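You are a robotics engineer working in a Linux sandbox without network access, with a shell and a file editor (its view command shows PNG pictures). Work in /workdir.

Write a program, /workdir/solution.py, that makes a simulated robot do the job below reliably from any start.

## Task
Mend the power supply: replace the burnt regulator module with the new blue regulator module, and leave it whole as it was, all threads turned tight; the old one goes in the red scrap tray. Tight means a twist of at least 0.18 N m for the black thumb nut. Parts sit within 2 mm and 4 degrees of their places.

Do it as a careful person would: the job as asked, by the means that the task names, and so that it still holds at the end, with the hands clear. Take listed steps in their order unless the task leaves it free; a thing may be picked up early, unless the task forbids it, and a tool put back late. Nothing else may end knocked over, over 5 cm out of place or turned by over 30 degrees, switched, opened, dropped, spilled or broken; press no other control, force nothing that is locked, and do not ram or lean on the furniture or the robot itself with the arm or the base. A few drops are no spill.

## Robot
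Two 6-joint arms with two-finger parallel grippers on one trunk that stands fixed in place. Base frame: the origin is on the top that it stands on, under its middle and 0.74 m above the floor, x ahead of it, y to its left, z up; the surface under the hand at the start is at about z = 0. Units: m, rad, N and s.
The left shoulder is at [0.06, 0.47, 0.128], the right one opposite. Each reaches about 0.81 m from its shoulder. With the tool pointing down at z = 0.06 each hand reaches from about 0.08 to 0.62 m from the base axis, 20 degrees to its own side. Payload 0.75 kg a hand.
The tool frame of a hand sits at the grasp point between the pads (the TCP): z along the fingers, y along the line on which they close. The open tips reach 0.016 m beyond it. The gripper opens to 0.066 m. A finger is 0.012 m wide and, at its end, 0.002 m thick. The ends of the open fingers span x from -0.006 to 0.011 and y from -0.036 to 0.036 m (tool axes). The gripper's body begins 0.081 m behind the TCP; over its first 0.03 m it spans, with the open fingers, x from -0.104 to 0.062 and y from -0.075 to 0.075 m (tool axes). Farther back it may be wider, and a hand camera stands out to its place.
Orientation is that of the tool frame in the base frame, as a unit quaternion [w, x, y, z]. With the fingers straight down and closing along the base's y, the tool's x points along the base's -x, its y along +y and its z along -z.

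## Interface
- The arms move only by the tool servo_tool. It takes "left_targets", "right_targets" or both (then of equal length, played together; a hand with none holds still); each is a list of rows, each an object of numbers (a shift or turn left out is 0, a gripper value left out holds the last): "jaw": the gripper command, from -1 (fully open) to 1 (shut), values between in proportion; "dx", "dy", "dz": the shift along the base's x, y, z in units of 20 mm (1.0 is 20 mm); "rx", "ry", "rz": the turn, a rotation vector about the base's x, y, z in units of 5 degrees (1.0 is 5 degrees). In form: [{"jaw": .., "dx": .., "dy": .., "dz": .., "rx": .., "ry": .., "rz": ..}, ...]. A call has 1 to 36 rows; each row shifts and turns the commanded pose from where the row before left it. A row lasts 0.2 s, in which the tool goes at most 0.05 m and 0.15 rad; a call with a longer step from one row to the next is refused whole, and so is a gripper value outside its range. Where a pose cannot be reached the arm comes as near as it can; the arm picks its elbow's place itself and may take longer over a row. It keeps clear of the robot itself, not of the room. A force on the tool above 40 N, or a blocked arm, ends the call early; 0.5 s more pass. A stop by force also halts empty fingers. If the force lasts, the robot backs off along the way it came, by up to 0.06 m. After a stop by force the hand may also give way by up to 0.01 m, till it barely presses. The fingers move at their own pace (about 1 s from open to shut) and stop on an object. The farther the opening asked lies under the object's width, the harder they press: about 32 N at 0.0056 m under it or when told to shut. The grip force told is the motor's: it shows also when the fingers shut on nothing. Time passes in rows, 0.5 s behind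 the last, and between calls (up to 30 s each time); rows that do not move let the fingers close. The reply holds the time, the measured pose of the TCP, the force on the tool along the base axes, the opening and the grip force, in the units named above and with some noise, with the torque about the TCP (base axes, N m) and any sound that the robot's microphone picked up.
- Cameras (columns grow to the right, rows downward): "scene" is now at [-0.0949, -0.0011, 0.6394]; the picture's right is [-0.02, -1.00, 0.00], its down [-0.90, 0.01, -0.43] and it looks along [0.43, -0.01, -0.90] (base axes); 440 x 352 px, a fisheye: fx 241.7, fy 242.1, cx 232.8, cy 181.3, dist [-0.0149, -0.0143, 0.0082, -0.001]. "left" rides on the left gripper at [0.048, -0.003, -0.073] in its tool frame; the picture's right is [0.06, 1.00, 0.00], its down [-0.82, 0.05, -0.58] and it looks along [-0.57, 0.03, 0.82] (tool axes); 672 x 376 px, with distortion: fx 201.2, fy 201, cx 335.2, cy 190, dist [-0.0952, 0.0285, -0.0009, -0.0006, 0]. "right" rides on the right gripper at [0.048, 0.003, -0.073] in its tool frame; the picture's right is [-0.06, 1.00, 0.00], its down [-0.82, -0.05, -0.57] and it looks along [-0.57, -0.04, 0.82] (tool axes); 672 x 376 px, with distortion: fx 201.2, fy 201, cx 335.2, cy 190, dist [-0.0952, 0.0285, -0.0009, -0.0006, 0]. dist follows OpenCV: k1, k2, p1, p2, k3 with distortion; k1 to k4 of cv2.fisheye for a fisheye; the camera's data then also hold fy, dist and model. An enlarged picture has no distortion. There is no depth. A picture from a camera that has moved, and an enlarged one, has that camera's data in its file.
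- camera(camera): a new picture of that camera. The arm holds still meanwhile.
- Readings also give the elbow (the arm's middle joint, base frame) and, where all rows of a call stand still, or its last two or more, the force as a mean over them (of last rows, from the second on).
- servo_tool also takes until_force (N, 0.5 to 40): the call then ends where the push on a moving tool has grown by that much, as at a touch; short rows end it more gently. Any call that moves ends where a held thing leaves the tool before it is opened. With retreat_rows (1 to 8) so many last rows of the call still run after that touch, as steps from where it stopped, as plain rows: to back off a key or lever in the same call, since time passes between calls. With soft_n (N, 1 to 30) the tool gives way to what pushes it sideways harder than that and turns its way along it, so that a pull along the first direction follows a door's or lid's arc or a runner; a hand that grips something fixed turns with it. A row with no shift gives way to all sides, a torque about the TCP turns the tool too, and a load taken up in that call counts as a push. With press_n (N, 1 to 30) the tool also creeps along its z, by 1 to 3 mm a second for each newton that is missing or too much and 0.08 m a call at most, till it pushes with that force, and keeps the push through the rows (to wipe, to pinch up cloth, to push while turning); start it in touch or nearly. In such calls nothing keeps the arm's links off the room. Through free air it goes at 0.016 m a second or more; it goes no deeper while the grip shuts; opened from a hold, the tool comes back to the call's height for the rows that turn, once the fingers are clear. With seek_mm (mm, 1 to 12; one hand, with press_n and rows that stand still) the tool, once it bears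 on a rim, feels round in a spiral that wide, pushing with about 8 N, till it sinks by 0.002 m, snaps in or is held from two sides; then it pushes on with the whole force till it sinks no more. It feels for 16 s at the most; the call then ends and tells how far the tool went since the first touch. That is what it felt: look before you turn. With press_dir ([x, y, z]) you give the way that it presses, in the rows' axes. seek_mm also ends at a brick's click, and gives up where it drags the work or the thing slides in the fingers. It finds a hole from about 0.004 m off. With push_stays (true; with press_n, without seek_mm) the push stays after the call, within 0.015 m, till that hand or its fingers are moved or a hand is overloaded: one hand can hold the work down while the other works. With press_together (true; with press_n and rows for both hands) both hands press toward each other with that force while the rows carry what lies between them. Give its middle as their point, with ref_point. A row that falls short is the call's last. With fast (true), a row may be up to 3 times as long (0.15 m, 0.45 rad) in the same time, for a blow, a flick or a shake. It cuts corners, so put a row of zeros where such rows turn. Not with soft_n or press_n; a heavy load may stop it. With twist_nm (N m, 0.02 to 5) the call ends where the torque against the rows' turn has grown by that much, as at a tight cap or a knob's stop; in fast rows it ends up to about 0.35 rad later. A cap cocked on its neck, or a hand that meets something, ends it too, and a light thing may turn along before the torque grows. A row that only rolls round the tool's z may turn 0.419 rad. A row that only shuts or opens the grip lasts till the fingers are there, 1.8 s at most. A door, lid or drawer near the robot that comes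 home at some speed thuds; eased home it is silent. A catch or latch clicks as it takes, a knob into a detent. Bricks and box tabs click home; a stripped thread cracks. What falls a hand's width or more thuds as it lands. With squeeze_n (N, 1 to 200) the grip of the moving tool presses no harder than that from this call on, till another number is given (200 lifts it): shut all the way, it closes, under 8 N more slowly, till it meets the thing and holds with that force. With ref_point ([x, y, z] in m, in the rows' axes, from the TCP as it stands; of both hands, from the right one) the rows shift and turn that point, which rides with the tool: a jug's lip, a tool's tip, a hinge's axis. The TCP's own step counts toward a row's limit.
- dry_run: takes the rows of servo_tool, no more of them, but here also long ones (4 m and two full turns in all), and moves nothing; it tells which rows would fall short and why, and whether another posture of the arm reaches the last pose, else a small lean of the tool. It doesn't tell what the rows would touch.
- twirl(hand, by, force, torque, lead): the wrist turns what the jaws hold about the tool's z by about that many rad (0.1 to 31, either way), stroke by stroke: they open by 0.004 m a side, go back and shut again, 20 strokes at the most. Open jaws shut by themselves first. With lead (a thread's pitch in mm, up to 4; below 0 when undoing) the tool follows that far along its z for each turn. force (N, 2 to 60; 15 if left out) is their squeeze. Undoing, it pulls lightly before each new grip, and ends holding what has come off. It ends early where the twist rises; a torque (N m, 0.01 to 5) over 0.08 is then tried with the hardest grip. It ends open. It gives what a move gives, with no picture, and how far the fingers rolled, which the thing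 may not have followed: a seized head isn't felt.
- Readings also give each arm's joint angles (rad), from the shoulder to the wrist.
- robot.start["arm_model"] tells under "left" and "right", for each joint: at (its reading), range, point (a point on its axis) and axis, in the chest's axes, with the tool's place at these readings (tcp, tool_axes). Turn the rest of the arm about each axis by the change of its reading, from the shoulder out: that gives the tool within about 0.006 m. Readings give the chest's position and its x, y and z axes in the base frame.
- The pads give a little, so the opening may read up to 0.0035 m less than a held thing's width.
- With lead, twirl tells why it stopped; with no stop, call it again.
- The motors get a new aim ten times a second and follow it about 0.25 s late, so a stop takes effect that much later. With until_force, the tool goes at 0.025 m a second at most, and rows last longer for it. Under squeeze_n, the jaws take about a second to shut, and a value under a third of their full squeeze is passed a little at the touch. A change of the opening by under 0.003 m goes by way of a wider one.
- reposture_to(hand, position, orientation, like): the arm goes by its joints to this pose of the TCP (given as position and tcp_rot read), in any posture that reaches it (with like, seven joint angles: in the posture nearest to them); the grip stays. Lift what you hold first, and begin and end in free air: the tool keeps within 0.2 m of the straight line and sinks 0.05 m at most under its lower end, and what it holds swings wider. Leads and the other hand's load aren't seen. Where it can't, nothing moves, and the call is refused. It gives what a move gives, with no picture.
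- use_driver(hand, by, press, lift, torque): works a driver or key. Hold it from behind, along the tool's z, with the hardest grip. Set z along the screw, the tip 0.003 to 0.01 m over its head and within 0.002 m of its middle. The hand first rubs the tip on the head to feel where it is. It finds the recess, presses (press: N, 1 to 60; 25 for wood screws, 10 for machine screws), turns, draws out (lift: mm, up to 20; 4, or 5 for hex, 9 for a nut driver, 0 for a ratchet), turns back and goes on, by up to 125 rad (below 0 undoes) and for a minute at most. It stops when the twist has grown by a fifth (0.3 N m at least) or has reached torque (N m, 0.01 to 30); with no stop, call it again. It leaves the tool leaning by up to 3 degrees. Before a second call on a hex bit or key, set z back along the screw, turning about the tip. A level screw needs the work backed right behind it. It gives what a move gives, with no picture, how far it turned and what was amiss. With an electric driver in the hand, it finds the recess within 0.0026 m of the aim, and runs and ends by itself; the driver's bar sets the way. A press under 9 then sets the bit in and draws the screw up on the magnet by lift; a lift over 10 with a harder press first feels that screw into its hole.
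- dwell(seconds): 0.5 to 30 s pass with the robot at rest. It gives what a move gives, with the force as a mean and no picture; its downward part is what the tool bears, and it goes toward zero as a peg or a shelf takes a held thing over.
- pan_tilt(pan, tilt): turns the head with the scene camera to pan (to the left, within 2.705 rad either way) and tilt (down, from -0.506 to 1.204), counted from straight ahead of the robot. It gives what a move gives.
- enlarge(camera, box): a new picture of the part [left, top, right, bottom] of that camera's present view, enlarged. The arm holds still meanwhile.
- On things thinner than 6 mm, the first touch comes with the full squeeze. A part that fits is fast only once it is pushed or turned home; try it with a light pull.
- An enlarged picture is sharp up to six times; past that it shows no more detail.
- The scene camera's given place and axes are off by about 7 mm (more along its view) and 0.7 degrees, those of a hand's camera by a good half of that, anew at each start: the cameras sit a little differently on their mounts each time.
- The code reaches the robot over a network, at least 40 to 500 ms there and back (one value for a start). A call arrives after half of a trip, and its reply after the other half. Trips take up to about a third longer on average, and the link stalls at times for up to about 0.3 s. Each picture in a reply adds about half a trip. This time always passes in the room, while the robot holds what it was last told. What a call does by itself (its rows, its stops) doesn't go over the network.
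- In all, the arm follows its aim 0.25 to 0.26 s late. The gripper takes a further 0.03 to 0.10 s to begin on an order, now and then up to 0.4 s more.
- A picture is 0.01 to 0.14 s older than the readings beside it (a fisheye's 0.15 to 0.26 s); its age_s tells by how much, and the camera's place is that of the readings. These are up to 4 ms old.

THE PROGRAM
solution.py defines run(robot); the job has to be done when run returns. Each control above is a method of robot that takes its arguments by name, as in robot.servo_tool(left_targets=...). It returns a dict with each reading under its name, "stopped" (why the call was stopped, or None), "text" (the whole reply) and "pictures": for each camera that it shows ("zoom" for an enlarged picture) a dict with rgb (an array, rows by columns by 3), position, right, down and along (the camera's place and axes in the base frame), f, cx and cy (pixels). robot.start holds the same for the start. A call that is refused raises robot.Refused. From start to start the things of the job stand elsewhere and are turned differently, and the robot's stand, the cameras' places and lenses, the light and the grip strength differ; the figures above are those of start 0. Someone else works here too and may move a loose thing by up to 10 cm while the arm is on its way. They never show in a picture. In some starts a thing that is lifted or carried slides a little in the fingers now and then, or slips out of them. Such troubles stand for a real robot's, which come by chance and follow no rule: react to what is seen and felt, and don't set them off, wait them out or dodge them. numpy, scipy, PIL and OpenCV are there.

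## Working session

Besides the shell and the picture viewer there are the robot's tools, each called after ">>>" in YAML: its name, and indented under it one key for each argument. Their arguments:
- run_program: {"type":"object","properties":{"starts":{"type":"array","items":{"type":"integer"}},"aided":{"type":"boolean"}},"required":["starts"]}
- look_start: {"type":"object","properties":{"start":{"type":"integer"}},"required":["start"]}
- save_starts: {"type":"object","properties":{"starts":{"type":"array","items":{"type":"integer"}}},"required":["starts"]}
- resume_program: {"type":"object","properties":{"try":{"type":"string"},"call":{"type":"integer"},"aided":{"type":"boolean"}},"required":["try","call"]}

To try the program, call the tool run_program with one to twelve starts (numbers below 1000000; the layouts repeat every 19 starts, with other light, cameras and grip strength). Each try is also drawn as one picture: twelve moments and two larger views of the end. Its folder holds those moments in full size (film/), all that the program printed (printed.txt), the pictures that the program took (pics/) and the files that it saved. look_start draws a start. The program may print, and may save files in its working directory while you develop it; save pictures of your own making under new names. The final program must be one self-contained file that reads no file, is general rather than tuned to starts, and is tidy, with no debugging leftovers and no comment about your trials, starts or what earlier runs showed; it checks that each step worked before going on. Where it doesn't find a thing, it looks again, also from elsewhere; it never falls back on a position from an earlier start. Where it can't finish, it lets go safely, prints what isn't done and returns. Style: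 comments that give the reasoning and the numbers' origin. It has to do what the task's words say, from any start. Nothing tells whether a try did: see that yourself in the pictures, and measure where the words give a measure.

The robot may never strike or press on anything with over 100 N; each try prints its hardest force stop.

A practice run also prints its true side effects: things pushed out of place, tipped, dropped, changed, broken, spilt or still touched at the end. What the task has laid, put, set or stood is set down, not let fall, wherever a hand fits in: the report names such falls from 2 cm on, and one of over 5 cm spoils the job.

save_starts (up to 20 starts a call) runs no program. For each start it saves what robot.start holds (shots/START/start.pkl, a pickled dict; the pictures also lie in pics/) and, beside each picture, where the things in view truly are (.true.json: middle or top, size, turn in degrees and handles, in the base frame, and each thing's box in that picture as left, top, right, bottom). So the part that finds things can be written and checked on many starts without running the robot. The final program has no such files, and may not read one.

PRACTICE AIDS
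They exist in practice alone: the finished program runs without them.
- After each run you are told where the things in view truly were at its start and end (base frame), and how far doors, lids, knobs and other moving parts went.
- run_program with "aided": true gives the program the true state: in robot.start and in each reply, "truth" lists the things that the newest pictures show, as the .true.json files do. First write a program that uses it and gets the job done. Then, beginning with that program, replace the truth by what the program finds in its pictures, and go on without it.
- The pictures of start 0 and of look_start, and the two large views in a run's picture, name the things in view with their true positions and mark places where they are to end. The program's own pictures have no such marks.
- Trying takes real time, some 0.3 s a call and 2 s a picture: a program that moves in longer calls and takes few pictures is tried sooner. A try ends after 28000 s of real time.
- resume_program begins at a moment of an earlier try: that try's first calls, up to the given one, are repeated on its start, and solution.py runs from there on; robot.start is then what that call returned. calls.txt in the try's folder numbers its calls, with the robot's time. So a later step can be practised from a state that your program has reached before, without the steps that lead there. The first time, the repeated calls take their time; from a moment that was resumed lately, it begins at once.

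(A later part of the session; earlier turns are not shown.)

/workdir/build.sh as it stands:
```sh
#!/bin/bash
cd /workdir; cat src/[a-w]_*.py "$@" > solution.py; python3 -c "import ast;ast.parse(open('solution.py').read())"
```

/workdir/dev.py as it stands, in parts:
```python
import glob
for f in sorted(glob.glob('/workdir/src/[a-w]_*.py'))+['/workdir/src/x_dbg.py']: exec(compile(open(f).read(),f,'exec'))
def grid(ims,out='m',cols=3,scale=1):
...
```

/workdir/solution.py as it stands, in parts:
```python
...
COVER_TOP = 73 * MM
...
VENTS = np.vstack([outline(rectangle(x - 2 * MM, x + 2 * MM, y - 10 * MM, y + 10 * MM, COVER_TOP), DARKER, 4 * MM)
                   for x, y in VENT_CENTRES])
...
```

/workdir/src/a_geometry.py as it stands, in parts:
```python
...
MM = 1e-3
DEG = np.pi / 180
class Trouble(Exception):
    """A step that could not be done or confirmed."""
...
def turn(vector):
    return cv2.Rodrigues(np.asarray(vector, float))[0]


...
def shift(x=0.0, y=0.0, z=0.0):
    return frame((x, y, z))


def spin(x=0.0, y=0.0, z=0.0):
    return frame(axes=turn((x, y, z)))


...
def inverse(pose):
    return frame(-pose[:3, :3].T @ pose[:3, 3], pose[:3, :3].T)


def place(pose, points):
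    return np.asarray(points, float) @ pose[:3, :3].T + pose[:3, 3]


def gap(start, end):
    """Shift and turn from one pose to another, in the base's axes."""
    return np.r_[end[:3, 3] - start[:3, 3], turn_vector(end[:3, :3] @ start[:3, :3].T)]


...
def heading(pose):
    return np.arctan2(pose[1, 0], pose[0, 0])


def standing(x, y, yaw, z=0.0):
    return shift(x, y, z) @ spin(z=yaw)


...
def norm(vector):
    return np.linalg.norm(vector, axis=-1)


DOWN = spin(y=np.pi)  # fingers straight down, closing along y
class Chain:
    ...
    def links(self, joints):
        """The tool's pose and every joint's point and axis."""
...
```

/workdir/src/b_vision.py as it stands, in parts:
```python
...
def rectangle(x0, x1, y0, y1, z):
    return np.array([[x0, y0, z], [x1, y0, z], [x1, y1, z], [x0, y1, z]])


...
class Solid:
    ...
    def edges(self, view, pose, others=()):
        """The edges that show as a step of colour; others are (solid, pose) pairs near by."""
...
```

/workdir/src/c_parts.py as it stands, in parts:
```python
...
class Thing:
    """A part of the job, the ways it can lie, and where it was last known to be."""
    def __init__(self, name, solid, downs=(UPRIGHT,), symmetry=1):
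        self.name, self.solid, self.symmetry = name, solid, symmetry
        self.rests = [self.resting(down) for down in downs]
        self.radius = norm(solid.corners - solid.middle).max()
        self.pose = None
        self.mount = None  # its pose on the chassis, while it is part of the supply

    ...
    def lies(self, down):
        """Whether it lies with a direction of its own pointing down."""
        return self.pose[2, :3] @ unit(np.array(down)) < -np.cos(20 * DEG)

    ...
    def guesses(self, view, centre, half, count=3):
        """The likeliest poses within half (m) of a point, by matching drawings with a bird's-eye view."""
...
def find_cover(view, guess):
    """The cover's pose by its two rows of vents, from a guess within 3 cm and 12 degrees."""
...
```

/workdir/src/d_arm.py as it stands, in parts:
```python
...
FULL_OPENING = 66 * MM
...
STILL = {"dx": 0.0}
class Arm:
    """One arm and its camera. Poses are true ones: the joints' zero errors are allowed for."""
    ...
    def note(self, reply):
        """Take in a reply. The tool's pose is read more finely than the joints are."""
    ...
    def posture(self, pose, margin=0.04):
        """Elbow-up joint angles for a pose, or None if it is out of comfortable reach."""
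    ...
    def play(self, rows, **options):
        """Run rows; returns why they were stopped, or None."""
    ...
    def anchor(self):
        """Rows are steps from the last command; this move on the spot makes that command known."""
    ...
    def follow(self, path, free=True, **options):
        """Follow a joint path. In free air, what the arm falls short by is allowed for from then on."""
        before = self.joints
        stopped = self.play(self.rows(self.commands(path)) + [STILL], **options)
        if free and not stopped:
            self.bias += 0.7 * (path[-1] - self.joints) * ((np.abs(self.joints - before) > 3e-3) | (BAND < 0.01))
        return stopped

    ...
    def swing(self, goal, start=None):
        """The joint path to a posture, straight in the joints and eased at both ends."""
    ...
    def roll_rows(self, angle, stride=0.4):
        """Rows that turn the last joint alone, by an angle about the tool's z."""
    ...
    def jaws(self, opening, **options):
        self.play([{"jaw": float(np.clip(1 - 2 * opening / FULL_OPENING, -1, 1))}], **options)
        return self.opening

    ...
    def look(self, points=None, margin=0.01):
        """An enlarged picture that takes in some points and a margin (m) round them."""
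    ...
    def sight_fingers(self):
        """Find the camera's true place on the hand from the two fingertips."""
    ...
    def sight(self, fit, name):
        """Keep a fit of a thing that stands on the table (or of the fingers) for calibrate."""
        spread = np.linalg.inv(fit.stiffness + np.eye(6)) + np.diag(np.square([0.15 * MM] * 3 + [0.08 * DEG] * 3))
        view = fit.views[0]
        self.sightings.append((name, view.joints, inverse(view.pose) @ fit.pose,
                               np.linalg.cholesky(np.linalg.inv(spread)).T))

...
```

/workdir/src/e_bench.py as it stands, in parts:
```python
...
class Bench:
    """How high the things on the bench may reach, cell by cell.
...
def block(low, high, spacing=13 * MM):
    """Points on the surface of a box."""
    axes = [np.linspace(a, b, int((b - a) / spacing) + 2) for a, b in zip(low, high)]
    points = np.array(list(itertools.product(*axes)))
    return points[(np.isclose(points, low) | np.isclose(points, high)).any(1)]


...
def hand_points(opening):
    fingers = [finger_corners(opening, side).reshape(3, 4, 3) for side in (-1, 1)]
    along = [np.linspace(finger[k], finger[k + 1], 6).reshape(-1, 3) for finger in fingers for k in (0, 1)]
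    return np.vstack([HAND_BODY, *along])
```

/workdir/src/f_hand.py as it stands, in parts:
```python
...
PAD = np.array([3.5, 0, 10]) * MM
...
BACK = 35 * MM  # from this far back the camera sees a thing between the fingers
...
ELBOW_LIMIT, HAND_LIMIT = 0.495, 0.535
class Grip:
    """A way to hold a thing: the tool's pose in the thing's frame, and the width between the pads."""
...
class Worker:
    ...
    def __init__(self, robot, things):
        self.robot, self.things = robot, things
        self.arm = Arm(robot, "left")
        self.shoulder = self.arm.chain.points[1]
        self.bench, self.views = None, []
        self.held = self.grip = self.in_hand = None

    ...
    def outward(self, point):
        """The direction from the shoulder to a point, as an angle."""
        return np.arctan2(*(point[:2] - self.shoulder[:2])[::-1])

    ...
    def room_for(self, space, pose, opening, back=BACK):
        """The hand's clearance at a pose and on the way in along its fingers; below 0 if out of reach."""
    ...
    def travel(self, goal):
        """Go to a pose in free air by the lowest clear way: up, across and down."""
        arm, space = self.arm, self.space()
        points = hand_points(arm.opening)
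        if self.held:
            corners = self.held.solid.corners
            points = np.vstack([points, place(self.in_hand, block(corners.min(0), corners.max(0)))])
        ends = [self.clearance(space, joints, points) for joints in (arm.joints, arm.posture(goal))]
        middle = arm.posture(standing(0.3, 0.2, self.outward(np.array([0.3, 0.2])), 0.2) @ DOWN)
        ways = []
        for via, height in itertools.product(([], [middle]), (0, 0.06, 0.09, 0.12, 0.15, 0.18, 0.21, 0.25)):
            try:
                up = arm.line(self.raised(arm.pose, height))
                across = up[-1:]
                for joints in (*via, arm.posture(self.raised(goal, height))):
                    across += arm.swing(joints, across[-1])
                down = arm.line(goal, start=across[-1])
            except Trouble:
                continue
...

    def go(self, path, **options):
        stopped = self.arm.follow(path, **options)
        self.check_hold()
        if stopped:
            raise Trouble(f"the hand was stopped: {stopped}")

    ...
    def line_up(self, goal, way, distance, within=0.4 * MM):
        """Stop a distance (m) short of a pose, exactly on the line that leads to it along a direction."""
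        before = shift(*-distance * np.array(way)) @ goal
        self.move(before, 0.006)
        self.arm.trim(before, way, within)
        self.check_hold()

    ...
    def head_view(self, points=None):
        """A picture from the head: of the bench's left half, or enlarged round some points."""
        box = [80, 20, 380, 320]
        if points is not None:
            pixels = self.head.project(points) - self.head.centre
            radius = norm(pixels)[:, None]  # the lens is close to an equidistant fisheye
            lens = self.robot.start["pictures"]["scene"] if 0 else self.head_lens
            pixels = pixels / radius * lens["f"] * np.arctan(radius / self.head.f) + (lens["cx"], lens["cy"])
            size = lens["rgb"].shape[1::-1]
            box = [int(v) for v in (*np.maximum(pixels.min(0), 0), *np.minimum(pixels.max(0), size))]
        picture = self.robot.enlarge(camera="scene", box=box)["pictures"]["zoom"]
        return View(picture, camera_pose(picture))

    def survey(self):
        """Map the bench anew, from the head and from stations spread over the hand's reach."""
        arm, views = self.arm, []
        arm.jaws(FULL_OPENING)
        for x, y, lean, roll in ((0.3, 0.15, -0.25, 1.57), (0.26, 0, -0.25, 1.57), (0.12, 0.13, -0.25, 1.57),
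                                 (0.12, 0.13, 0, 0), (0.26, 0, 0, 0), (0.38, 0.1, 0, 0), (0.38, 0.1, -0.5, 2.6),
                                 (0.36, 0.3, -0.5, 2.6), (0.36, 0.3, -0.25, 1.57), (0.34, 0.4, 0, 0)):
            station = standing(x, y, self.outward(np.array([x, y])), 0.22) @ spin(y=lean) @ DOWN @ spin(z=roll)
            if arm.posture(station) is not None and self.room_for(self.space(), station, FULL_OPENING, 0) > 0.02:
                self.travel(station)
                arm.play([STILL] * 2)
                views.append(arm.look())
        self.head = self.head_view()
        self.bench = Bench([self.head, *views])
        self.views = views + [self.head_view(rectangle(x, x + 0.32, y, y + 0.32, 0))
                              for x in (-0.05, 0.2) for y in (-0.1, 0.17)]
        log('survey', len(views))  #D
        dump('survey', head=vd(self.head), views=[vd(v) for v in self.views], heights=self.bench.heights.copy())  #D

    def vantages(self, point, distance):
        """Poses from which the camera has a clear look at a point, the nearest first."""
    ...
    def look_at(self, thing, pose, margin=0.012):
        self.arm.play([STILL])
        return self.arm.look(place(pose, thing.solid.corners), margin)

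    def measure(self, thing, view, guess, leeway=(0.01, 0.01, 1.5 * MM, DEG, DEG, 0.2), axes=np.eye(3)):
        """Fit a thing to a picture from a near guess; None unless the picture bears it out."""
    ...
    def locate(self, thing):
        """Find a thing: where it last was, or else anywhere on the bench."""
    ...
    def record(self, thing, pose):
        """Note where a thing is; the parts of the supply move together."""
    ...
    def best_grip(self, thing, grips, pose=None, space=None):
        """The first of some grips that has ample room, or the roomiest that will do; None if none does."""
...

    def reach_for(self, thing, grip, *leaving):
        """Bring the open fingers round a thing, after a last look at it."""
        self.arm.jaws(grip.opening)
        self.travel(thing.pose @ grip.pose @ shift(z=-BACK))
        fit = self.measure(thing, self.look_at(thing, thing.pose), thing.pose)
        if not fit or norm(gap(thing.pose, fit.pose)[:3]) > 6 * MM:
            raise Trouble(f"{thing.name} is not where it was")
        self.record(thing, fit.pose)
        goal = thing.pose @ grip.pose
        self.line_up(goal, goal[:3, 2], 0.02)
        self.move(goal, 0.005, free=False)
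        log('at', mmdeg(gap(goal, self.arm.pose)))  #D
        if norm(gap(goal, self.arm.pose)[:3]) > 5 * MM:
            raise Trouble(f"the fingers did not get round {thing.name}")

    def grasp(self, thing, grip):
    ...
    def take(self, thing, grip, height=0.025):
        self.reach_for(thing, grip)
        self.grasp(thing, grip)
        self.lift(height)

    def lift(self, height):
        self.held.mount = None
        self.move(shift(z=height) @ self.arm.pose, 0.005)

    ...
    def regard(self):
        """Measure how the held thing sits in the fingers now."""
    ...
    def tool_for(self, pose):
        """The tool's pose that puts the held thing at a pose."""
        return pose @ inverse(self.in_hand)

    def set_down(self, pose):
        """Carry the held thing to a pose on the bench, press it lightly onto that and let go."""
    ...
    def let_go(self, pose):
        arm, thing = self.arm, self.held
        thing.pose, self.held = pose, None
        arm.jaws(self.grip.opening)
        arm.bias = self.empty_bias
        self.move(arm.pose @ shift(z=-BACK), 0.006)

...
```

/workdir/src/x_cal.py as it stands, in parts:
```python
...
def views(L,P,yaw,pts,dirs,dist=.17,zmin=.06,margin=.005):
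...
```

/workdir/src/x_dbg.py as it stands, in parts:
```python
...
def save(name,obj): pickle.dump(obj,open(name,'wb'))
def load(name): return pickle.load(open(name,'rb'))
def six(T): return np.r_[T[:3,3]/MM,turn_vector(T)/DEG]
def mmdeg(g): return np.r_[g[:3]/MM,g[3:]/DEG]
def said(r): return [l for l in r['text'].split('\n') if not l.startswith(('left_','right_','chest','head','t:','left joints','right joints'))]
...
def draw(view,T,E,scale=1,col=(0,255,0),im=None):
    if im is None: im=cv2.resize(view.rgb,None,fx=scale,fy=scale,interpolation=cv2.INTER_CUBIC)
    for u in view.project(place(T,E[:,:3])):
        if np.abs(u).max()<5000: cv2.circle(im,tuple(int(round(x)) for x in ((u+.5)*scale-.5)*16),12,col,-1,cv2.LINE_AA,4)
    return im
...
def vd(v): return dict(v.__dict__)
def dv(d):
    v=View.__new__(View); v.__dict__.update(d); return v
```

```bash
cd /workdir && python3 - <<'E'
p='/workdir/src/f_hand.py'; s=open(p).read()
s=s.replace('''            lens = self.robot.start["pictures"]["scene"] if 0 else self.head_lens
''','''            lens = self.head_lens
''')
s=s.replace('''        self.bench, self.views = None, []
''','''        self.head_lens = robot.start["pictures"]["scene"]
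        self.bench, self.head, self.views = None, None, []
''')
old=s[s.index("            if arm.posture(station) is not None and self.room_for"):s.index("        self.head = self.head_view()")]
s=s.replace(old,'''            if self.swing_to(station):
                views.append(arm.look())
''')
s=s.replace('''        arm, views = self.arm, []
        arm.jaws(FULL_OPENING)
''','''        arm, views = self.arm, []
        arm.jaws(FULL_OPENING)
        if self.bench:
            self.travel(self.middle)
''')
s=s.replace('''        middle = arm.posture(standing(0.3, 0.2, self.outward(np.array([0.3, 0.2])), 0.2) @ DOWN)
''','')
s=s.replace("([], [middle])","([], [arm.posture(self.middle)])")
s=s.replace('''        self.head_lens =''','''        self.middle = standing(0.3, 0.2, self.outward(np.array([0.3, 0.2])), 0.22) @ DOWN
        self.head_lens =''',1)
s=s.replace('''    def go(self, path''','''    def swing_to(self, goal):
        """Swing to a pose high above the things, for which no map is needed; False if out of reach."""
        joints = self.arm.posture(goal)
        if joints is None or self.arm.chain.links(joints)[1][2, 1] > ELBOW_LIMIT:
            return False
        self.go(self.arm.swing(joints))
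        self.arm.play([STILL])
        return True

    def go(self, path''')
s=s.replace("def reach_for(self, thing, grip, *leaving)","def reach_for(self, thing, grip)")
open(p,'w').write(s)
E
cat > src/g_job.py <<'E'


# ---------------------------------------------------------------- the job

def grips_round(point, closing, zero, angles, width):
    """Grips along one line, pointing at angles (degrees) round it, with the camera on either side."""
    closing = np.array(closing, float)
    return [Grip(point, side * closing, turn(closing * angle * DEG) @ zero, width) for angle in angles for side in (1, -1)]


ALL_ROUND = np.arange(-180, 180, 7.5)
MODULE_GRIPS = (grips_round((-2, 0, 23), (0, 0, 1), (0, 1, 0), ALL_ROUND, 46)  # from the tab's end to the top
                + grips_round((0, 10.5, 30.5), (0, 0, 1), (0, -1, 0), np.arange(-55, 56, 5), 31)  # the heat sink alone
                + grips_round((0, 0, 30), (1, 0, 0), (0, 1, 0), ALL_ROUND, 38)  # across the board
                + grips_round((0, 5.1, 36), (0, 1, 0), (0, 0, -1), ALL_ROUND, 20.4))  # from the chip to the fins
# Between the transformer and the stud there is room only for fingers on the chip and the fins.
PULL_GRIPS = grips_round((0, 5.1, 35), (0, 1, 0), (0, 0, -1), (0, -15, -30), 20.4)
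# A module that lies on its side can be taken so only at a slant, which the socket allows too.
PLUG_GRIPS = [Grip((0, 5.1, 37), (0, 1, 0), (np.sin(a), 0, -np.cos(a)), 20.4) for a in np.array([38, 42, 46]) * DEG]
COVER_GRIPS = grips_round((0, 0, 87), (0, 1, 0), (0, 0, -1), (0, -15, 15, -30, 30), 14.4)
NUT_SQUEEZE = 25
STROKE = 2.85  # the last joint turns 3.05 rad either way


def nut_grip(yaw, lean=0.0):
    """A grip with the nut on the tool's axis and the fingertips 3 mm above its underside."""
    axes = turn((0, 0, yaw)) @ turn((0, lean, 0))
    return Grip((0, 0, 9.5), axes[:, 1], -axes[:, 2], 24.4, NUT_SQUEEZE, PAD * (0, 0, 1))


NUT_GRIPS = [nut_grip(yaw) for yaw in np.arange(12) * 30 * DEG]


def steep(grips, pose):
    """Those grips that come from at least 33 degrees above the bench, the steepest first."""
    slopes = [(pose @ grip.pose)[2, 2] for grip in grips]
    return [grips[k] for k in np.argsort(np.round(slopes, 2), kind="stable") if slopes[k] < -np.sin(33 * DEG)]


class Job(Worker):

    def __init__(self, robot):
        self.chassis = Thing("the chassis", CHASSIS)
        self.cover = Thing("the cover", COVER, symmetry=2)
        self.tray = Thing("the scrap tray", TRAY, symmetry=2)
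        self.new = Thing("the new module", NEW_MODULE, MODULE_DOWNS)
        self.old = Thing("the burnt module", OLD_MODULE, MODULE_DOWNS)
        self.nuts = [Thing("a thumb nut", NUT, symmetry=30) for _ in STUDS]
        super().__init__(robot, [self.chassis, self.cover, self.tray, self.new, self.old, *self.nuts])
        self.chassis.mount = self.cover.mount = np.eye(4)
        for nut, stud in zip(self.nuts, STUDS):
            nut.mount = stud @ shift(z=COVER_TOP)

    # ---- getting ready

    def prepare(self):
        """Only the left arm reaches the supply in every place, so the right one is put aside."""
        right = Arm(self.robot, "right")
        right.anchor()
        right.follow(right.swing(right.posture(standing(0.28, -0.42, 0, 0.27) @ DOWN)))
        self.arm.anchor()
        self.calibrate()
        self.survey()
        self.locate(self.cover)
        self.locate(self.tray)

    def spot_supply(self):
        """The supply's pose as the head sees it, with the hand out of its view."""
        self.swing_to(standing(0.32, 0.4, 0, 0.27) @ DOWN)
        for pan, tilt in ((0.5, 1.0), (0.35, 1.1))[::-1]:
            self.arm.note(self.robot.pan_tilt(pan=pan, tilt=tilt))
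            self.arm.play([STILL] * 2)
            self.head = self.head_view()
            for _, guess in self.cover.guesses(self.head, np.array([0.28, 0.14]), 0.22, 5):
                fit = find_cover(self.head_view(place(guess, rectangle(-0.1, 0.1, -0.08, 0.08, COVER_TOP))), guess)
                if fit:
                    return standing(*fit.pose[:2, 3], heading(fit.pose)), fit
        raise Trouble("the power supply cannot be found")

    def calibrate(self):
        """Find the errors of the arm's readings by looking at the cover's vents from many sides."""
        arm = self.arm
        supply, fit = self.spot_supply()
        arm.sightings, fingers = [], False
        for yaw, roll, lean in ((0, 0, -0.2), (0, 0.4, -0.2), (0, -0.4, -0.2), (0, 0, -0.6), (1.3, 0, -0.1), (-1.3, 0, -0.1),
                                (2.4, 0, -0.4), (0, 0, 0.15)):
            above = standing(*supply[:2, 3], self.outward(supply[:3, 3]), COVER_TOP)
            if not self.swing_to(above @ spin(roll, lean) @ spin(z=yaw) @ DOWN @ shift(0.005, 0, -0.1)):
                continue
            if not fingers:
                fingers = arm.sight_fingers()
                arm.calibrate()
            view = arm.look(place(supply, VENTS[:, :3]), 0.03 if len(arm.sightings) < 3 else 0.01)
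            fit = find_cover(view, supply)
            log('cal', fingers, fit and (fit.matched, fit.expected, mmdeg(gap(supply, fit.pose))))  #D
            if fit:
                arm.sight(fit, "supply")
                supply = arm.calibrate()["supply"]
        log('zero', arm.zero / DEG, 'mount', six(inverse(arm.told_mount) @ arm.mount), np.abs(arm.misfit).max())  #D
        if not fingers or len(arm.sightings) < 6 or np.abs(arm.misfit).max() > 7:
            raise Trouble("the hand's camera could not be calibrated")
        for part in self.things:
            if part.mount is not None:
                part.pose = supply @ part.mount

    # ---- the new module: from lying anyhow to lying on its side

    def side_poses(self, space, near, count=24):
        """Poses on its side from which the new module can be taken for plugging in."""
        rest = self.new.rests[MODULE_DOWNS.index(ON_SIDE)]
        pointing = np.arctan2(*(rest @ PLUG_GRIPS[0].pose)[1::-1, 2])
        poses, tried = [], []
        for spot in self.spots(space, 0.05, near):
            if len(poses) < count and all(norm(spot - other) > 0.05 for other in tried):
                tried.append(spot)
                for off in np.array([0, -25, 25, -50, 50]) * DEG:
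                    pose = standing(*spot[:2], self.outward(spot) + off - pointing) @ rest
                    if self.room_for(space, pose @ PLUG_GRIPS[1].pose, PLUG_GRIPS[1].opening) > 0.012:
                        poses.append(pose)
        return poses

    def transfer(self, space, grips, start, ends):
        """A grip and one of some poses such that the hand has room at both ends, or None."""
        usable = {}

        def room(grip):
            if grip not in usable:
                usable[grip] = self.room_for(space, start @ grip.pose, grip.opening)
            return usable[grip]

        grips = steep(grips, start)
        for need in (0.011, 0.005):
            for end in ends:
                both = sorted(steep(grips, end), key=lambda g: max((start @ g.pose)[2, 2], (end @ g.pose)[2, 2]))
                for grip in both:
                    if room(grip) > need and self.room_for(space, end @ grip.pose, grip.opening) > need:
                        return grip, end
        return None

    def turn_new_module(self):
        """Lay the new module on its side; where it lies cramped, it is first moved into the open."""
        module = self.new
        for _ in range(4):
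            self.locate(module)
            space = self.space(module)
            if module.lies(ON_SIDE) and self.best_grip(module, PLUG_GRIPS, space=space):
                return
            sides = self.side_poses(space, module.pose[:3, 3])
            move = self.transfer(space, MODULE_GRIPS, module.pose, sides)
            spots = [place(pose, module.solid.middle) for pose in sides[::6]]
            for spot, rest, yaw in itertools.product(spots, module.rests[:2], np.arange(8) * np.pi / 4):
                if move:
                    break
                stage = standing(*spot[:2], self.outward(spot) + yaw) @ rest
                move = self.transfer(space, MODULE_GRIPS, module.pose, [stage])
                if move and not self.transfer(space, MODULE_GRIPS, stage, sides[:8]):
                    move = None
            if not move:
                raise Trouble("there is no room to turn the new module")
            log('move', MODULE_GRIPS.index(move[0]), move[0].width, (module.pose @ move[0].pose)[:3, 2], (move[1] @ move[0].pose)[:3, 2], move[1][:3, 3])  #D
            self.take(module, move[0])
            self.set_down(move[1])
        raise Trouble("the new module does not stay on its side")

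    # ---- opening the supply

    def lay_aside(self, thing, grip, margin):
        """A pose on the mat for a part, clear of the room that the hand needs for the new module."""
        space, needed = self.space(thing), []
        ends = [self.chassis.pose @ spin(z=yaw) @ SEAT for yaw in (0, np.pi)] + [self.new.pose] * (self.new.mount is None)
        for end, back in itertools.product(ends, (0, BACK)):
            needed.append(place(end @ PLUG_GRIPS[1].pose @ shift(z=-back), hand_points(FULL_OPENING)))
        low, high = thing.solid.corners.min(0), thing.solid.corners.max(0)
        for spot in self.spots(space, high[1] + margin, thing.pose[:3, 3]):
            for yaw in np.array([0, 30, -30, 60, -60, 90, -90]) * DEG:
                pose = standing(*spot[:2], heading(thing.pose) + yaw) @ thing.rests[0]
                local = place(inverse(pose), np.vstack(needed))
                if (space.room(place(pose, block(low, high))).min() > margin
                        and not ((local > low - 0.025) & (local < high + 0.025)).all(1).any()
                        and self.room_for(space, pose @ grip.pose, grip.opening) > 0.0075):
                    return pose
        raise Trouble(f"there is no room to lay {thing.name} aside")

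    def over_stud(self, nut, roll):
        """The grip on a nut that puts the last joint at an angle."""
        joints = self.arm.posture(spin(z=self.outward(nut.pose[:3, 3])) @ DOWN + shift(*place(nut.pose, (0, 0, 0.02))) - np.eye(4))
        if joints is None:
            raise Trouble("a stud is out of reach")
        joints[5] = roll + self.arm.zero[5]
        tool = inverse(nut.pose) @ self.arm.chain.pose(joints)
        return nut_grip(np.arctan2(-tool[0, 1], tool[1, 1]))

    def undo_nut(self, nut):
        arm = self.arm
        self.locate(self.cover)
        grip = self.over_stud(nut, STROKE * arm.roll_sign)
        spot = self.lay_aside(nut, self.over_stud(nut, 0), 0.035)
        self.reach_for(nut, grip)
        start = nut.pose
        for stroke in range(8):
            self.grasp(nut, grip)
            arm.play(arm.roll_rows(-2 * STROKE))
            log('stroke', stroke, mmdeg(gap(start @ grip.pose, arm.pose))[:3], arm.torque)  #D
            if stroke == 7:
                break
            self.held = None
            arm.jaws(grip.opening - 4 * MM)
            arm.play(arm.roll_rows(2 * STROKE))
            fit = self.measure(nut, self.look_at(nut, nut.pose), nut.pose, (0.005, 0.005, 0.003, 0.005, 0.005, 0.01))
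            if fit:
                nut.pose = fit.pose
            log('nut', mmdeg(gap(start, nut.pose)))  #D
        self.lift(0.025)
        self.regard()
        self.set_down(self.facing(spot, nut))

    def facing(self, spot, nut):
        """A pose on a spot for a held nut, turned so that the last joint is in its middle."""
        tool = spin(z=self.outward(spot[:3, 3])) @ DOWN
        return standing(*spot[:2, 3], heading(tool @ self.in_hand))

    def lift_cover(self):
        cover = self.cover
        self.locate(cover)
        grip = self.best_grip(cover, self.nearest_first(COVER_GRIPS, cover.pose), space=self.space(cover, self.chassis))
        if not grip:
            raise Trouble("the cover's handle is out of reach")
        spot = self.lay_aside(cover, grip, 0.02)
        self.reach_for(cover, grip)
        self.grasp(cover, grip)
        self.lift(0.03)
        self.move(shift(z=0.07) @ self.arm.pose)
        self.set_down(spot)

    def nearest_first(self, grips, pose):
        """Steep grips first, and of these the one that turns the wrist the least."""
        out = turn((0, 0, self.outward(pose[:3, 3])))[:, 0]
        return sorted(grips, key=lambda grip: round((pose @ grip.pose)[2, 2], 2) + 0.004 * (pose @ grip.pose)[:3, 0] @ out)

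    def find_socket(self):
        """The cover looks alike from both ends; the open chassis tells which end has the socket."""
        chassis = self.chassis
        for pose in self.vantages(place(chassis.pose, chassis.solid.middle), 0.25)[:3]:
            self.travel(pose)
            view, fits = self.look_at(chassis, chassis.pose, 0.02), []
            guess = chassis.pose
            for yaw in (0, np.pi):
                self.old.pose = guess @ spin(z=yaw) @ SEAT
                fits.append(self.measure(chassis, view, guess @ spin(z=yaw)))
            if any(fits):
                best = max(filter(None, fits), key=lambda fit: fit.share)
                self.cover.pose = self.cover.pose @ spin(z=np.pi * fits.index(best))
                self.old.mount = SEAT
                self.record(chassis, best.pose)
                return
        raise Trouble("the chassis is not where it was")

    # ---- changing the modules

    def scrap_old_module(self):
        old, arm = self.old, self.arm
        self.locate(self.tray)
        self.locate(self.chassis)
        grip = self.best_grip(old, self.nearest_first(PULL_GRIPS, old.pose), space=self.space(old, self.chassis))
        arm.jaws(grip.opening - 2 * MM)
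        self.travel(old.pose @ grip.pose @ shift(z=-BACK))
        fit = self.measure(self.chassis, self.look_at(self.chassis, self.chassis.pose, 0), self.chassis.pose)
        self.record(self.chassis, fit.pose)
        goal = old.pose @ grip.pose
        self.line_up(goal, goal[:3, 2], 0.022)
        self.move(goal, 0.005, free=False)
        self.grasp(old, grip)
        old.mount = None
        self.move(shift(z=0.03) @ arm.pose, 0.002, free=False)
        log('pulled', said(arm.reply), mmdeg(gap(goal, arm.pose)))  #D
        self.move(shift(z=0.02) @ arm.pose)
        space, found = self.space(), []
        for lean, yaw in itertools.product((25 * DEG, 0), np.arange(8) * np.pi / 4):
            pose = self.tray.pose @ spin(z=yaw) @ shift(0, -0.018, 0.005) @ spin(x=-lean)
            room = self.room_for(space, self.tool_for(pose), grip.opening, 0.02)
            found.append((min(room, 0.012) + 0.002 * abs(np.sin(yaw)) + 0.01 * lean, pose))
        self.set_down(max(found, key=lambda pair: pair[0])[1])
        self.locate(self.tray)

    def plug_new_module(self):
        new, arm, chassis = self.new, self.arm, self.chassis
        self.locate(chassis)
        self.turn_new_module()
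        grip = self.best_grip(new, PLUG_GRIPS)
        self.take(new, grip)
        self.regard()
        self.travel(self.tool_for(chassis.pose @ shift(z=0.035) @ SEAT))
        for _ in range(2):
            self.regard()
            fit = self.measure(chassis, self.look_at(chassis, chassis.pose, 0), chassis.pose)
            self.record(chassis, fit.pose)
            goal = self.tool_for(chassis.pose @ SEAT)
            self.line_up(goal, UPRIGHT, 0.013, 0.25 * MM)
        for depth in (8, 5, 2, -1, -4, -7, -10):
            self.move(shift(z=depth * MM) @ goal, 0.002, free=False)
            log('plug', depth, mmdeg(gap(goal, arm.pose)), arm.force, said(arm.reply))  #D
        self.regard()
        self.move(goal, 0.002, free=False)
        self.let_go(chassis.pose @ SEAT)
        new.mount = SEAT
        self.locate(chassis)
        fit = self.measure(new, self.look_at(new, new.pose), new.pose)
        log('seated', six(inverse(new.pose) @ fit.pose))  #D

    def steps(self):
        return [("get ready", self.prepare),
                ("turn the new module", self.turn_new_module),
                ("undo the first nut", lambda: self.undo_nut(self.nuts[0])),
                ("undo the second nut", lambda: self.undo_nut(self.nuts[1])),
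                ("lift the cover off", self.lift_cover),
                ("find the socket", self.find_socket),
                ("scrap the burnt module", self.scrap_old_module),
                ("plug the new module in", self.plug_new_module)]
E
cat > src/x_run.py <<'E'

# ---- debugging harness
ROBOT=None; COUNT=[0]; TRUTH={}; NAMES={'the chassis':'power supply chassis','the cover':'power supply cover','the scrap tray':'red scrap tray','the new module':'blue regulator module','the burnt module':'burnt regulator module','a thumb nut':'black thumb nut'}
class Spy:
    def __init__(s,r,n=0): s.r=r; s.start=r.start; s.Refused=r.Refused; s.n=n; s.t=0
    def __getattr__(s,k):
        f=getattr(s.r,k)
        def g(**kw):
            out=f(**kw); s.n+=1; s.t=out.get('t',s.t)
            if out.get('truth'): TRUTH['now']=out['truth']
            h=[l for l in said(out) if l.startswith('heard')]
            if h or out.get('stopped'): log('!!',k,h,out.get('stopped'))
            return out
        return g
def log(*a):
    print('[%d]'%(ROBOT.n if ROBOT else 0),*[round(float(x),4) if isinstance(x,(float,np.floating)) else x for x in a],file=LOG,flush=True)
def dump(name,**kw): save('%s%d.pkl'%(name,ROBOT.n),kw)
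def sketch(view,thing,pose,others,E=None):
    if not ROBOT: return
    im=draw(view,pose,thing.solid.edges(view,pose,others) if E is None else E,col=(255,0,0)); k=0
    while os.path.exists('f%04d_%d.jpg'%(ROBOT.n,k)): k+=1
    Image.fromarray(im).save('f%04d_%d.jpg'%(ROBOT.n,k),quality=88)
    if not k: save('v%04d.pkl'%ROBOT.n,dict(view=vd(view),name=thing.name,pose=pose,others=[p for _,p in others]))
def check(job,thing):
    c=place(thing.pose,thing.solid.middle); T=[t for t in TRUTH.get('now',[]) if t['name']==NAMES[thing.name] and 'centre' in t]
    if T: t=min(T,key=lambda t:norm(c-t['centre'])); log('   truth',thing.name,c/MM,'off',(c-t['centre'])/MM,'yaw',round(t['yaw'],1))
def pack(job):
    ix=lambda t:None if t is None else job.things.index(t)
    d={k:v for k,v in job.__dict__.items() if k not in('robot','arm','things','chassis','cover','tray','new','old','nuts','bench','head','views','held','grip')}
    return dict(d=d,things=[{k:v for k,v in t.__dict__.items() if k in('pose','mount')} for t in job.things],heights=job.bench and job.bench.heights,head=job.head and vd(job.head),views=[vd(v) for v in job.views],held=ix(job.held),grip=job.grip and job.grip.__dict__,n=ROBOT.n,
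      arm={k:v for k,v in job.arm.__dict__.items() if k not in('robot','chain','reply')},start=job.start0)
def unpack(robot,f):
    p=load(f); live=robot.start; robot.start=p['start']; job=Job(robot); job.__dict__.update(p['d']); job.arm.__dict__.update(p['arm'])
    for t,x in zip(job.things,p['things']): t.__dict__.update(x)
    if p['heights'] is not None: job.bench=Bench.__new__(Bench); job.bench.heights=p['heights']
    job.head=p['head'] and dv(p['head']); job.views=[dv(v) for v in p['views']]; job.held=None if p['held'] is None else job.things[p['held']]
    if p['grip']: job.grip=Grip.__new__(Grip); job.grip.__dict__.update(p['grip'])
    robot.n=p['n']
    if 'left_position' in live: job.arm.note(live)
    return job
import sys, traceback
LOG=sys.stdout
def run(robot):
    global ROBOT,LOG
    LOG=open('log.txt','w'); ROBOT=robot=Spy(robot); first=0
    if 'arm_model' in robot.start: job=Job(robot); job.start0={k:v for k,v in robot.start.items() if k!='truth'}
    else: job=unpack(robot,RESUME); first=int(RESUME[-6:-4])
    for k,(name,step) in list(enumerate(job.steps()))[first:LAST]:
        save('state%02d.pkl'%k,pack(job)); log('=====',k,name,robot.t,'cpu',time.process_time())
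        try: PERFORM(job,step)
        except Exception as e:
            log(traceback.format_exc()); print('FAILED',k,name,robot.n,repr(e)); return
    save('state%02d.pkl'%(k+1),pack(job)); log('===== end',robot.t,'cpu',time.process_time())
PERFORM=lambda job,step: step()
E
cat > mk.sh <<'E'
#!/bin/bash
# mk.sh LAST [resume state file] [extra files]: debug build
cd /workdir; L=$1; R=$2; shift; shift
echo "LAST=$L; RESUME='/workdir/$R'" > /tmp/cfg.py
./build.sh src/x_dbg.py src/x_run.py /tmp/cfg.py "$@"
E
chmod +x mk.sh; sed -i "s#+\['/workdir/src/x_dbg.py'\]#+['/workdir/src/x_dbg.py','/workdir/src/x_run.py']#" dev.py; ./mk.sh 2 none; python3 -c "from dev import *; print(len(MODULE_GRIPS), len(hand_points(.03)))"
```

```text
334 848
```

>>> run_program:
  starts: [8]
  aided: true

```text
start 8: the program ran to its end; ended at 318 s after 190 calls; force stops 0; side effects: none; picture: runs/023_start8/film.png
truly, at the start (base frame, m): power supply chassis middle [0.324, 0.06, 0.042], turned -80.0 degrees; power supply cover middle [0.324, 0.06, 0.053], turned -80.0 degrees; blue regulator module middle [0.199, 0.243, 0.01], turned -176.0 degrees; black thumb nut middle [0.314, 0.117, 0.079], turned -80.0 degrees; black thumb nut middle [0.333, 0.003, 0.079], turned -80.0 degrees; red scrap tray top [0.4, 0.259, 0.004], turned 128.0 degrees; holding bar middle [0.34, -0.423, 0.018], turned -90.0 degrees; pink bar rest middle [0.34, -0.423, 0.007], turned -90.0 degrees; red scrap tray middle [0.4, 0.259, 0.014], turned -52.0 degrees; pink module holder middle [0.285, 0.265, 0.011], turned -90.0 degrees; computer leaflet middle [0.614, -0.298, 0.133], turned -90.0 degrees; power supply leaflet middle [0.638, 0.165, 0.133], turned -99.0 degrees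; green blade fuse middle [0.452, -0.172, 0.024], turned -90.0 degrees; program card middle [0.394, -0.127, 0.044], turned -90.0 degrees; sound card middle [0.362, -0.127, 0.044], turned -90.0 degrees; processor card middle [0.33, -0.127, 0.044], turned -90.0 degrees
truly, at the end (base frame, m): power supply chassis middle [0.324, 0.06, 0.042], turned -80.0 degrees; power supply cover middle [0.324, 0.06, 0.053], turned -80.0 degrees; blue regulator module middle [0.199, 0.243, 0.01], turned -176.0 degrees; black thumb nut middle [0.314, 0.117, 0.079], turned -80.0 degrees; black thumb nut middle [0.333, 0.003, 0.079], turned -80.0 degrees; red scrap tray top [0.4, 0.259, 0.004], turned 128.0 degrees; spacer sleeve middle [0.452, -0.078, 0.046], turned 90.0 degrees; program card middle [0.394, -0.127, 0.044], turned -90.0 degrees; sound card middle [0.362, -0.127, 0.044], turned -90.0 degrees; spacer sleeve middle [0.452, -0.124, 0.046], turned 90.0 degrees; processor card middle [0.33, -0.127, 0.044], turned -90.0 degrees; serial card middle [0.298, -0.127, 0.044], turned -90.0 degrees; pink peg holder middle [0.452, -0.128, 0.013], turned -90.0 degrees; green blade fuse middle [0.452, -0.172, 0.024], turned -90.0 degrees; pink card holder middle [0.315, -0.127, 0.018], turned -90.0 degrees; video card middle [0.266, -0.127, 0.044], turned -90.0 degrees
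looking for the scrap tray again
looking for the scrap tray again
FAILED 0 get ready 190 Trouble('the scrap tray cannot be found')
```

```bash
cd /workdir && cat runs/023_start8/log.txt | cut -c1-200
```

```text
[0] ===== 0 get ready 0 cpu 0.4058
[13] cal True (294, 294, array([ -8.04, -14.23,   3.92,  -2.09,   0.52,  -3.52]))
[16] cal True (292, 311, array([-0.14,  1.54, -0.85,  1.33,  0.77,  0.26]))
[19] cal True (312, 312, array([ 0.39, -0.08, -0.13, -0.22, -0.19,  0.08]))
[22] cal True (305, 312, array([ 0.07, -0.24,  0.14, -0.11,  0.01,  0.08]))
[25] cal True (312, 312, array([-1.08, -0.33,  0.15, -0.05,  0.15, -0.08]))
[28] cal True (312, 312, array([ 0.37, -0.08,  0.25,  0.05,  0.21, -0.04]))
[32] cal True (312, 312, array([-0.07, -0.36,  0.21, -0.  ,  0.09,  0.05]))
[35] cal True (311, 311, array([ 0.11, -0.07, -0.02, -0.14,  0.15, -0.05]))
[35] zero [-0.    0.26  0.06 -1.96  1.33  3.39] mount [-0.44 -0.47  3.1  -0.23  0.45 -0.06] 2.1346
[71] survey 10
[71] travel 0 0 15 18
[74]    truth the cover [323.33  63.47  52.48] off [-0.67  3.47 -0.52] yaw -80.0
[74] candidate the scrap tray 0.95 [394.3  260.68  14.  ]
[74] travel 0 0 12 18
[77]   fit the scrap tray 106 0.23 0.91 [ 1.42  1.74  0.92  0.74 -0.21 -2.12]
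[77]   fit the scrap tray 119 0.32 0.93 [-1.53 -1.05  0.29  0.74  0.38 -2.91]
[77] travel 0 0 20 18
[80]   fit the scrap tray 148 0.39 0.91 [ 2.13  2.45  0.38  1.36  1.3  -3.84]
[80]   fit the scrap tray 118 0.31 0.9 [-0.36 -0.7   1.83  0.1   0.81 -2.14]
[80] candidate the scrap tray 0.63 [ 351.58 -158.07   14.  ]
[80] candidate the scrap tray 0.57 [ 256.04 -108.33   14.  ]
[80] travel 0.18 0 19 18
[83]   fit the scrap tray 52 0.12 0.68 [-0.28 -1.32 -1.04 -0.58  0.72 -1.92]
[83]   fit the scrap tray 94 0.22 0.76 [ 0.24 -2.07 -0.05 -0.27 -0.04 -0.03]
[83] travel 0 0 20 4
[86]   fit the scrap tray 53 0.11 0.54 [ 0.79 -0.78 -1.01 -0.83  0.03  1.27]
[86]   fit the scrap tray 84 0.18 0.57 [ 1.56 -1.56 -2.04 -0.74  1.51 -0.47]
[86] candidate the scrap tray 0.43 [-30.18 -27.23  14.  ]
[87] travel 0.12 0 15 7
[123] survey 10
[123] candidate the scrap tray 0.95 [394.3  260.68  14.  ]
[123] travel 0 0 22 18
[126]   fit the scrap tray 156 0.41 0.91 [ 2.16  2.96  0.29  1.85  1.29 -3.95]
[126]   fit the scrap tray 105 0.27 0.9 [-0.56 -0.63  1.2   0.02  0.51 -1.92]
[126] travel 0 0 20 18
[129]   fit the scrap tray 104 0.25 0.91 [ 1.28  1.59  0.43  0.58  0.48 -1.85]
[129]   fit the scrap tray 121 0.28 0.93 [-1.47 -1.03 -0.41  1.05  0.38 -2.73]
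[129] candidate the scrap tray 0.63 [ 352.14 -156.75   14.  ]
[129] candidate the scrap tray 0.57 [ 252.4 -108.6   14. ]
[129] travel 0.18 0 20 18
[132]   fit the scrap tray 50 0.13 0.46 [-0.54  0.21 -0.68  0.26  0.16 -0.95]
[132]   fit the scrap tray 107 0.27 0.53 [ 0.19  0.13 -0.45 -0.68 -0.68  0.14]
[132] travel 0.12 0 20 3
[135]   fit the scrap tray 53 0.12 0.66 [ 1.36 -0.06 -0.58 -0.24 -0.02  1.94]
[135]   fit the scrap tray 86 0.2 0.75 [-1.26 -0.19  1.29 -0.23  0.85  0.88]
[135] candidate the scrap tray 0.43 [-29.04 -27.5   14.  ]
[136] travel 0 0 17 4
[172] survey 10
[172] candidate the scrap tray 0.95 [394.3  260.68  14.  ]
[172] travel 0 0 22 18
[175]   fit the scrap tray 146 0.38 0.91 [ 1.97  2.61  0.27  1.67  1.33 -3.99]
[175]   fit the scrap tray 116 0.3 0.9 [-0.58 -0.73  1.28  0.17  0.42 -1.88]
[175] travel 0 0 20 14
[178]   fit the scrap tray 96 0.26 0.91 [ 1.22  1.79  0.31  0.55  0.49 -1.83]
[178]   fit the scrap tray 113 0.3 0.93 [-1.62 -0.88 -0.66  0.86  0.92 -2.76]
[178] candidate the scrap tray 0.63 [ 351.29 -158.89   14.  ]
[178] candidate the scrap tray 0.58 [ 256.81 -109.37   14.  ]
[178] travel 0.18 0 26 12
[181]   fit the scrap tray 55 0.13 0.68 [-0.8   0.57  0.06  0.08  0.64 -1.52]
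[181]   fit the scrap tray 91 0.21 0.75 [-0.77 -0.93  0.59  0.01  0.06 -0.15]
[181] travel 0.12 0 20 4
[184]   fit the scrap tray 63 0.13 0.54 [ 0.18  0.25 -1.33 -0.31  0.67  0.75]
[184]   fit the scrap tray 88 0.19 0.58 [ 0.85 -3.65 -2.34 -0.86  1.28 -0.51]
[184] candidate the scrap tray 0.52 [419.52 -85.48  14.  ]
[184] travel 0.15 0 22 17
[187]   fit the scrap tray 25 0.06 0.4 [ 0.43 -0.48  0.18 -0.66 -0.39  0.98]
[187]   fit the scrap tray 46 0.11 0.59 [-0.65 -0.09  0.1   0.16  0.07 -1.62]
[187] travel 0 0 19 9
[190]   fit the scrap tray 19 0.05 0.38 [ 0.39 -0.36  0.33  0.11 -0.16  0.14]
[190]   fit the scrap tray 51 0.11 0.5 [-1.12  0.67  0.17  0.2  -0.2   1.19]
[190] Traceback (most recent call last):
  File "solution.py", line 1651, in run
    try: PERFORM(job,step)
         ~~~~~~~^^^^^^^^^^
  File "solution.py", line 1655, in <lambda>
    PERFORM=lambda job,step: step()
                             ~~~~^^
  File "solution.py", line 1319, in prepare
    self.locate(self.tray)
    ~~~~~~~~~~~^^^^^^^^^^^
  File "solution.py", line 1147, in locate
    raise Trouble(f"{thing.name} cannot be found")
<run_path>.Trouble: the scrap tray cannot be found
```

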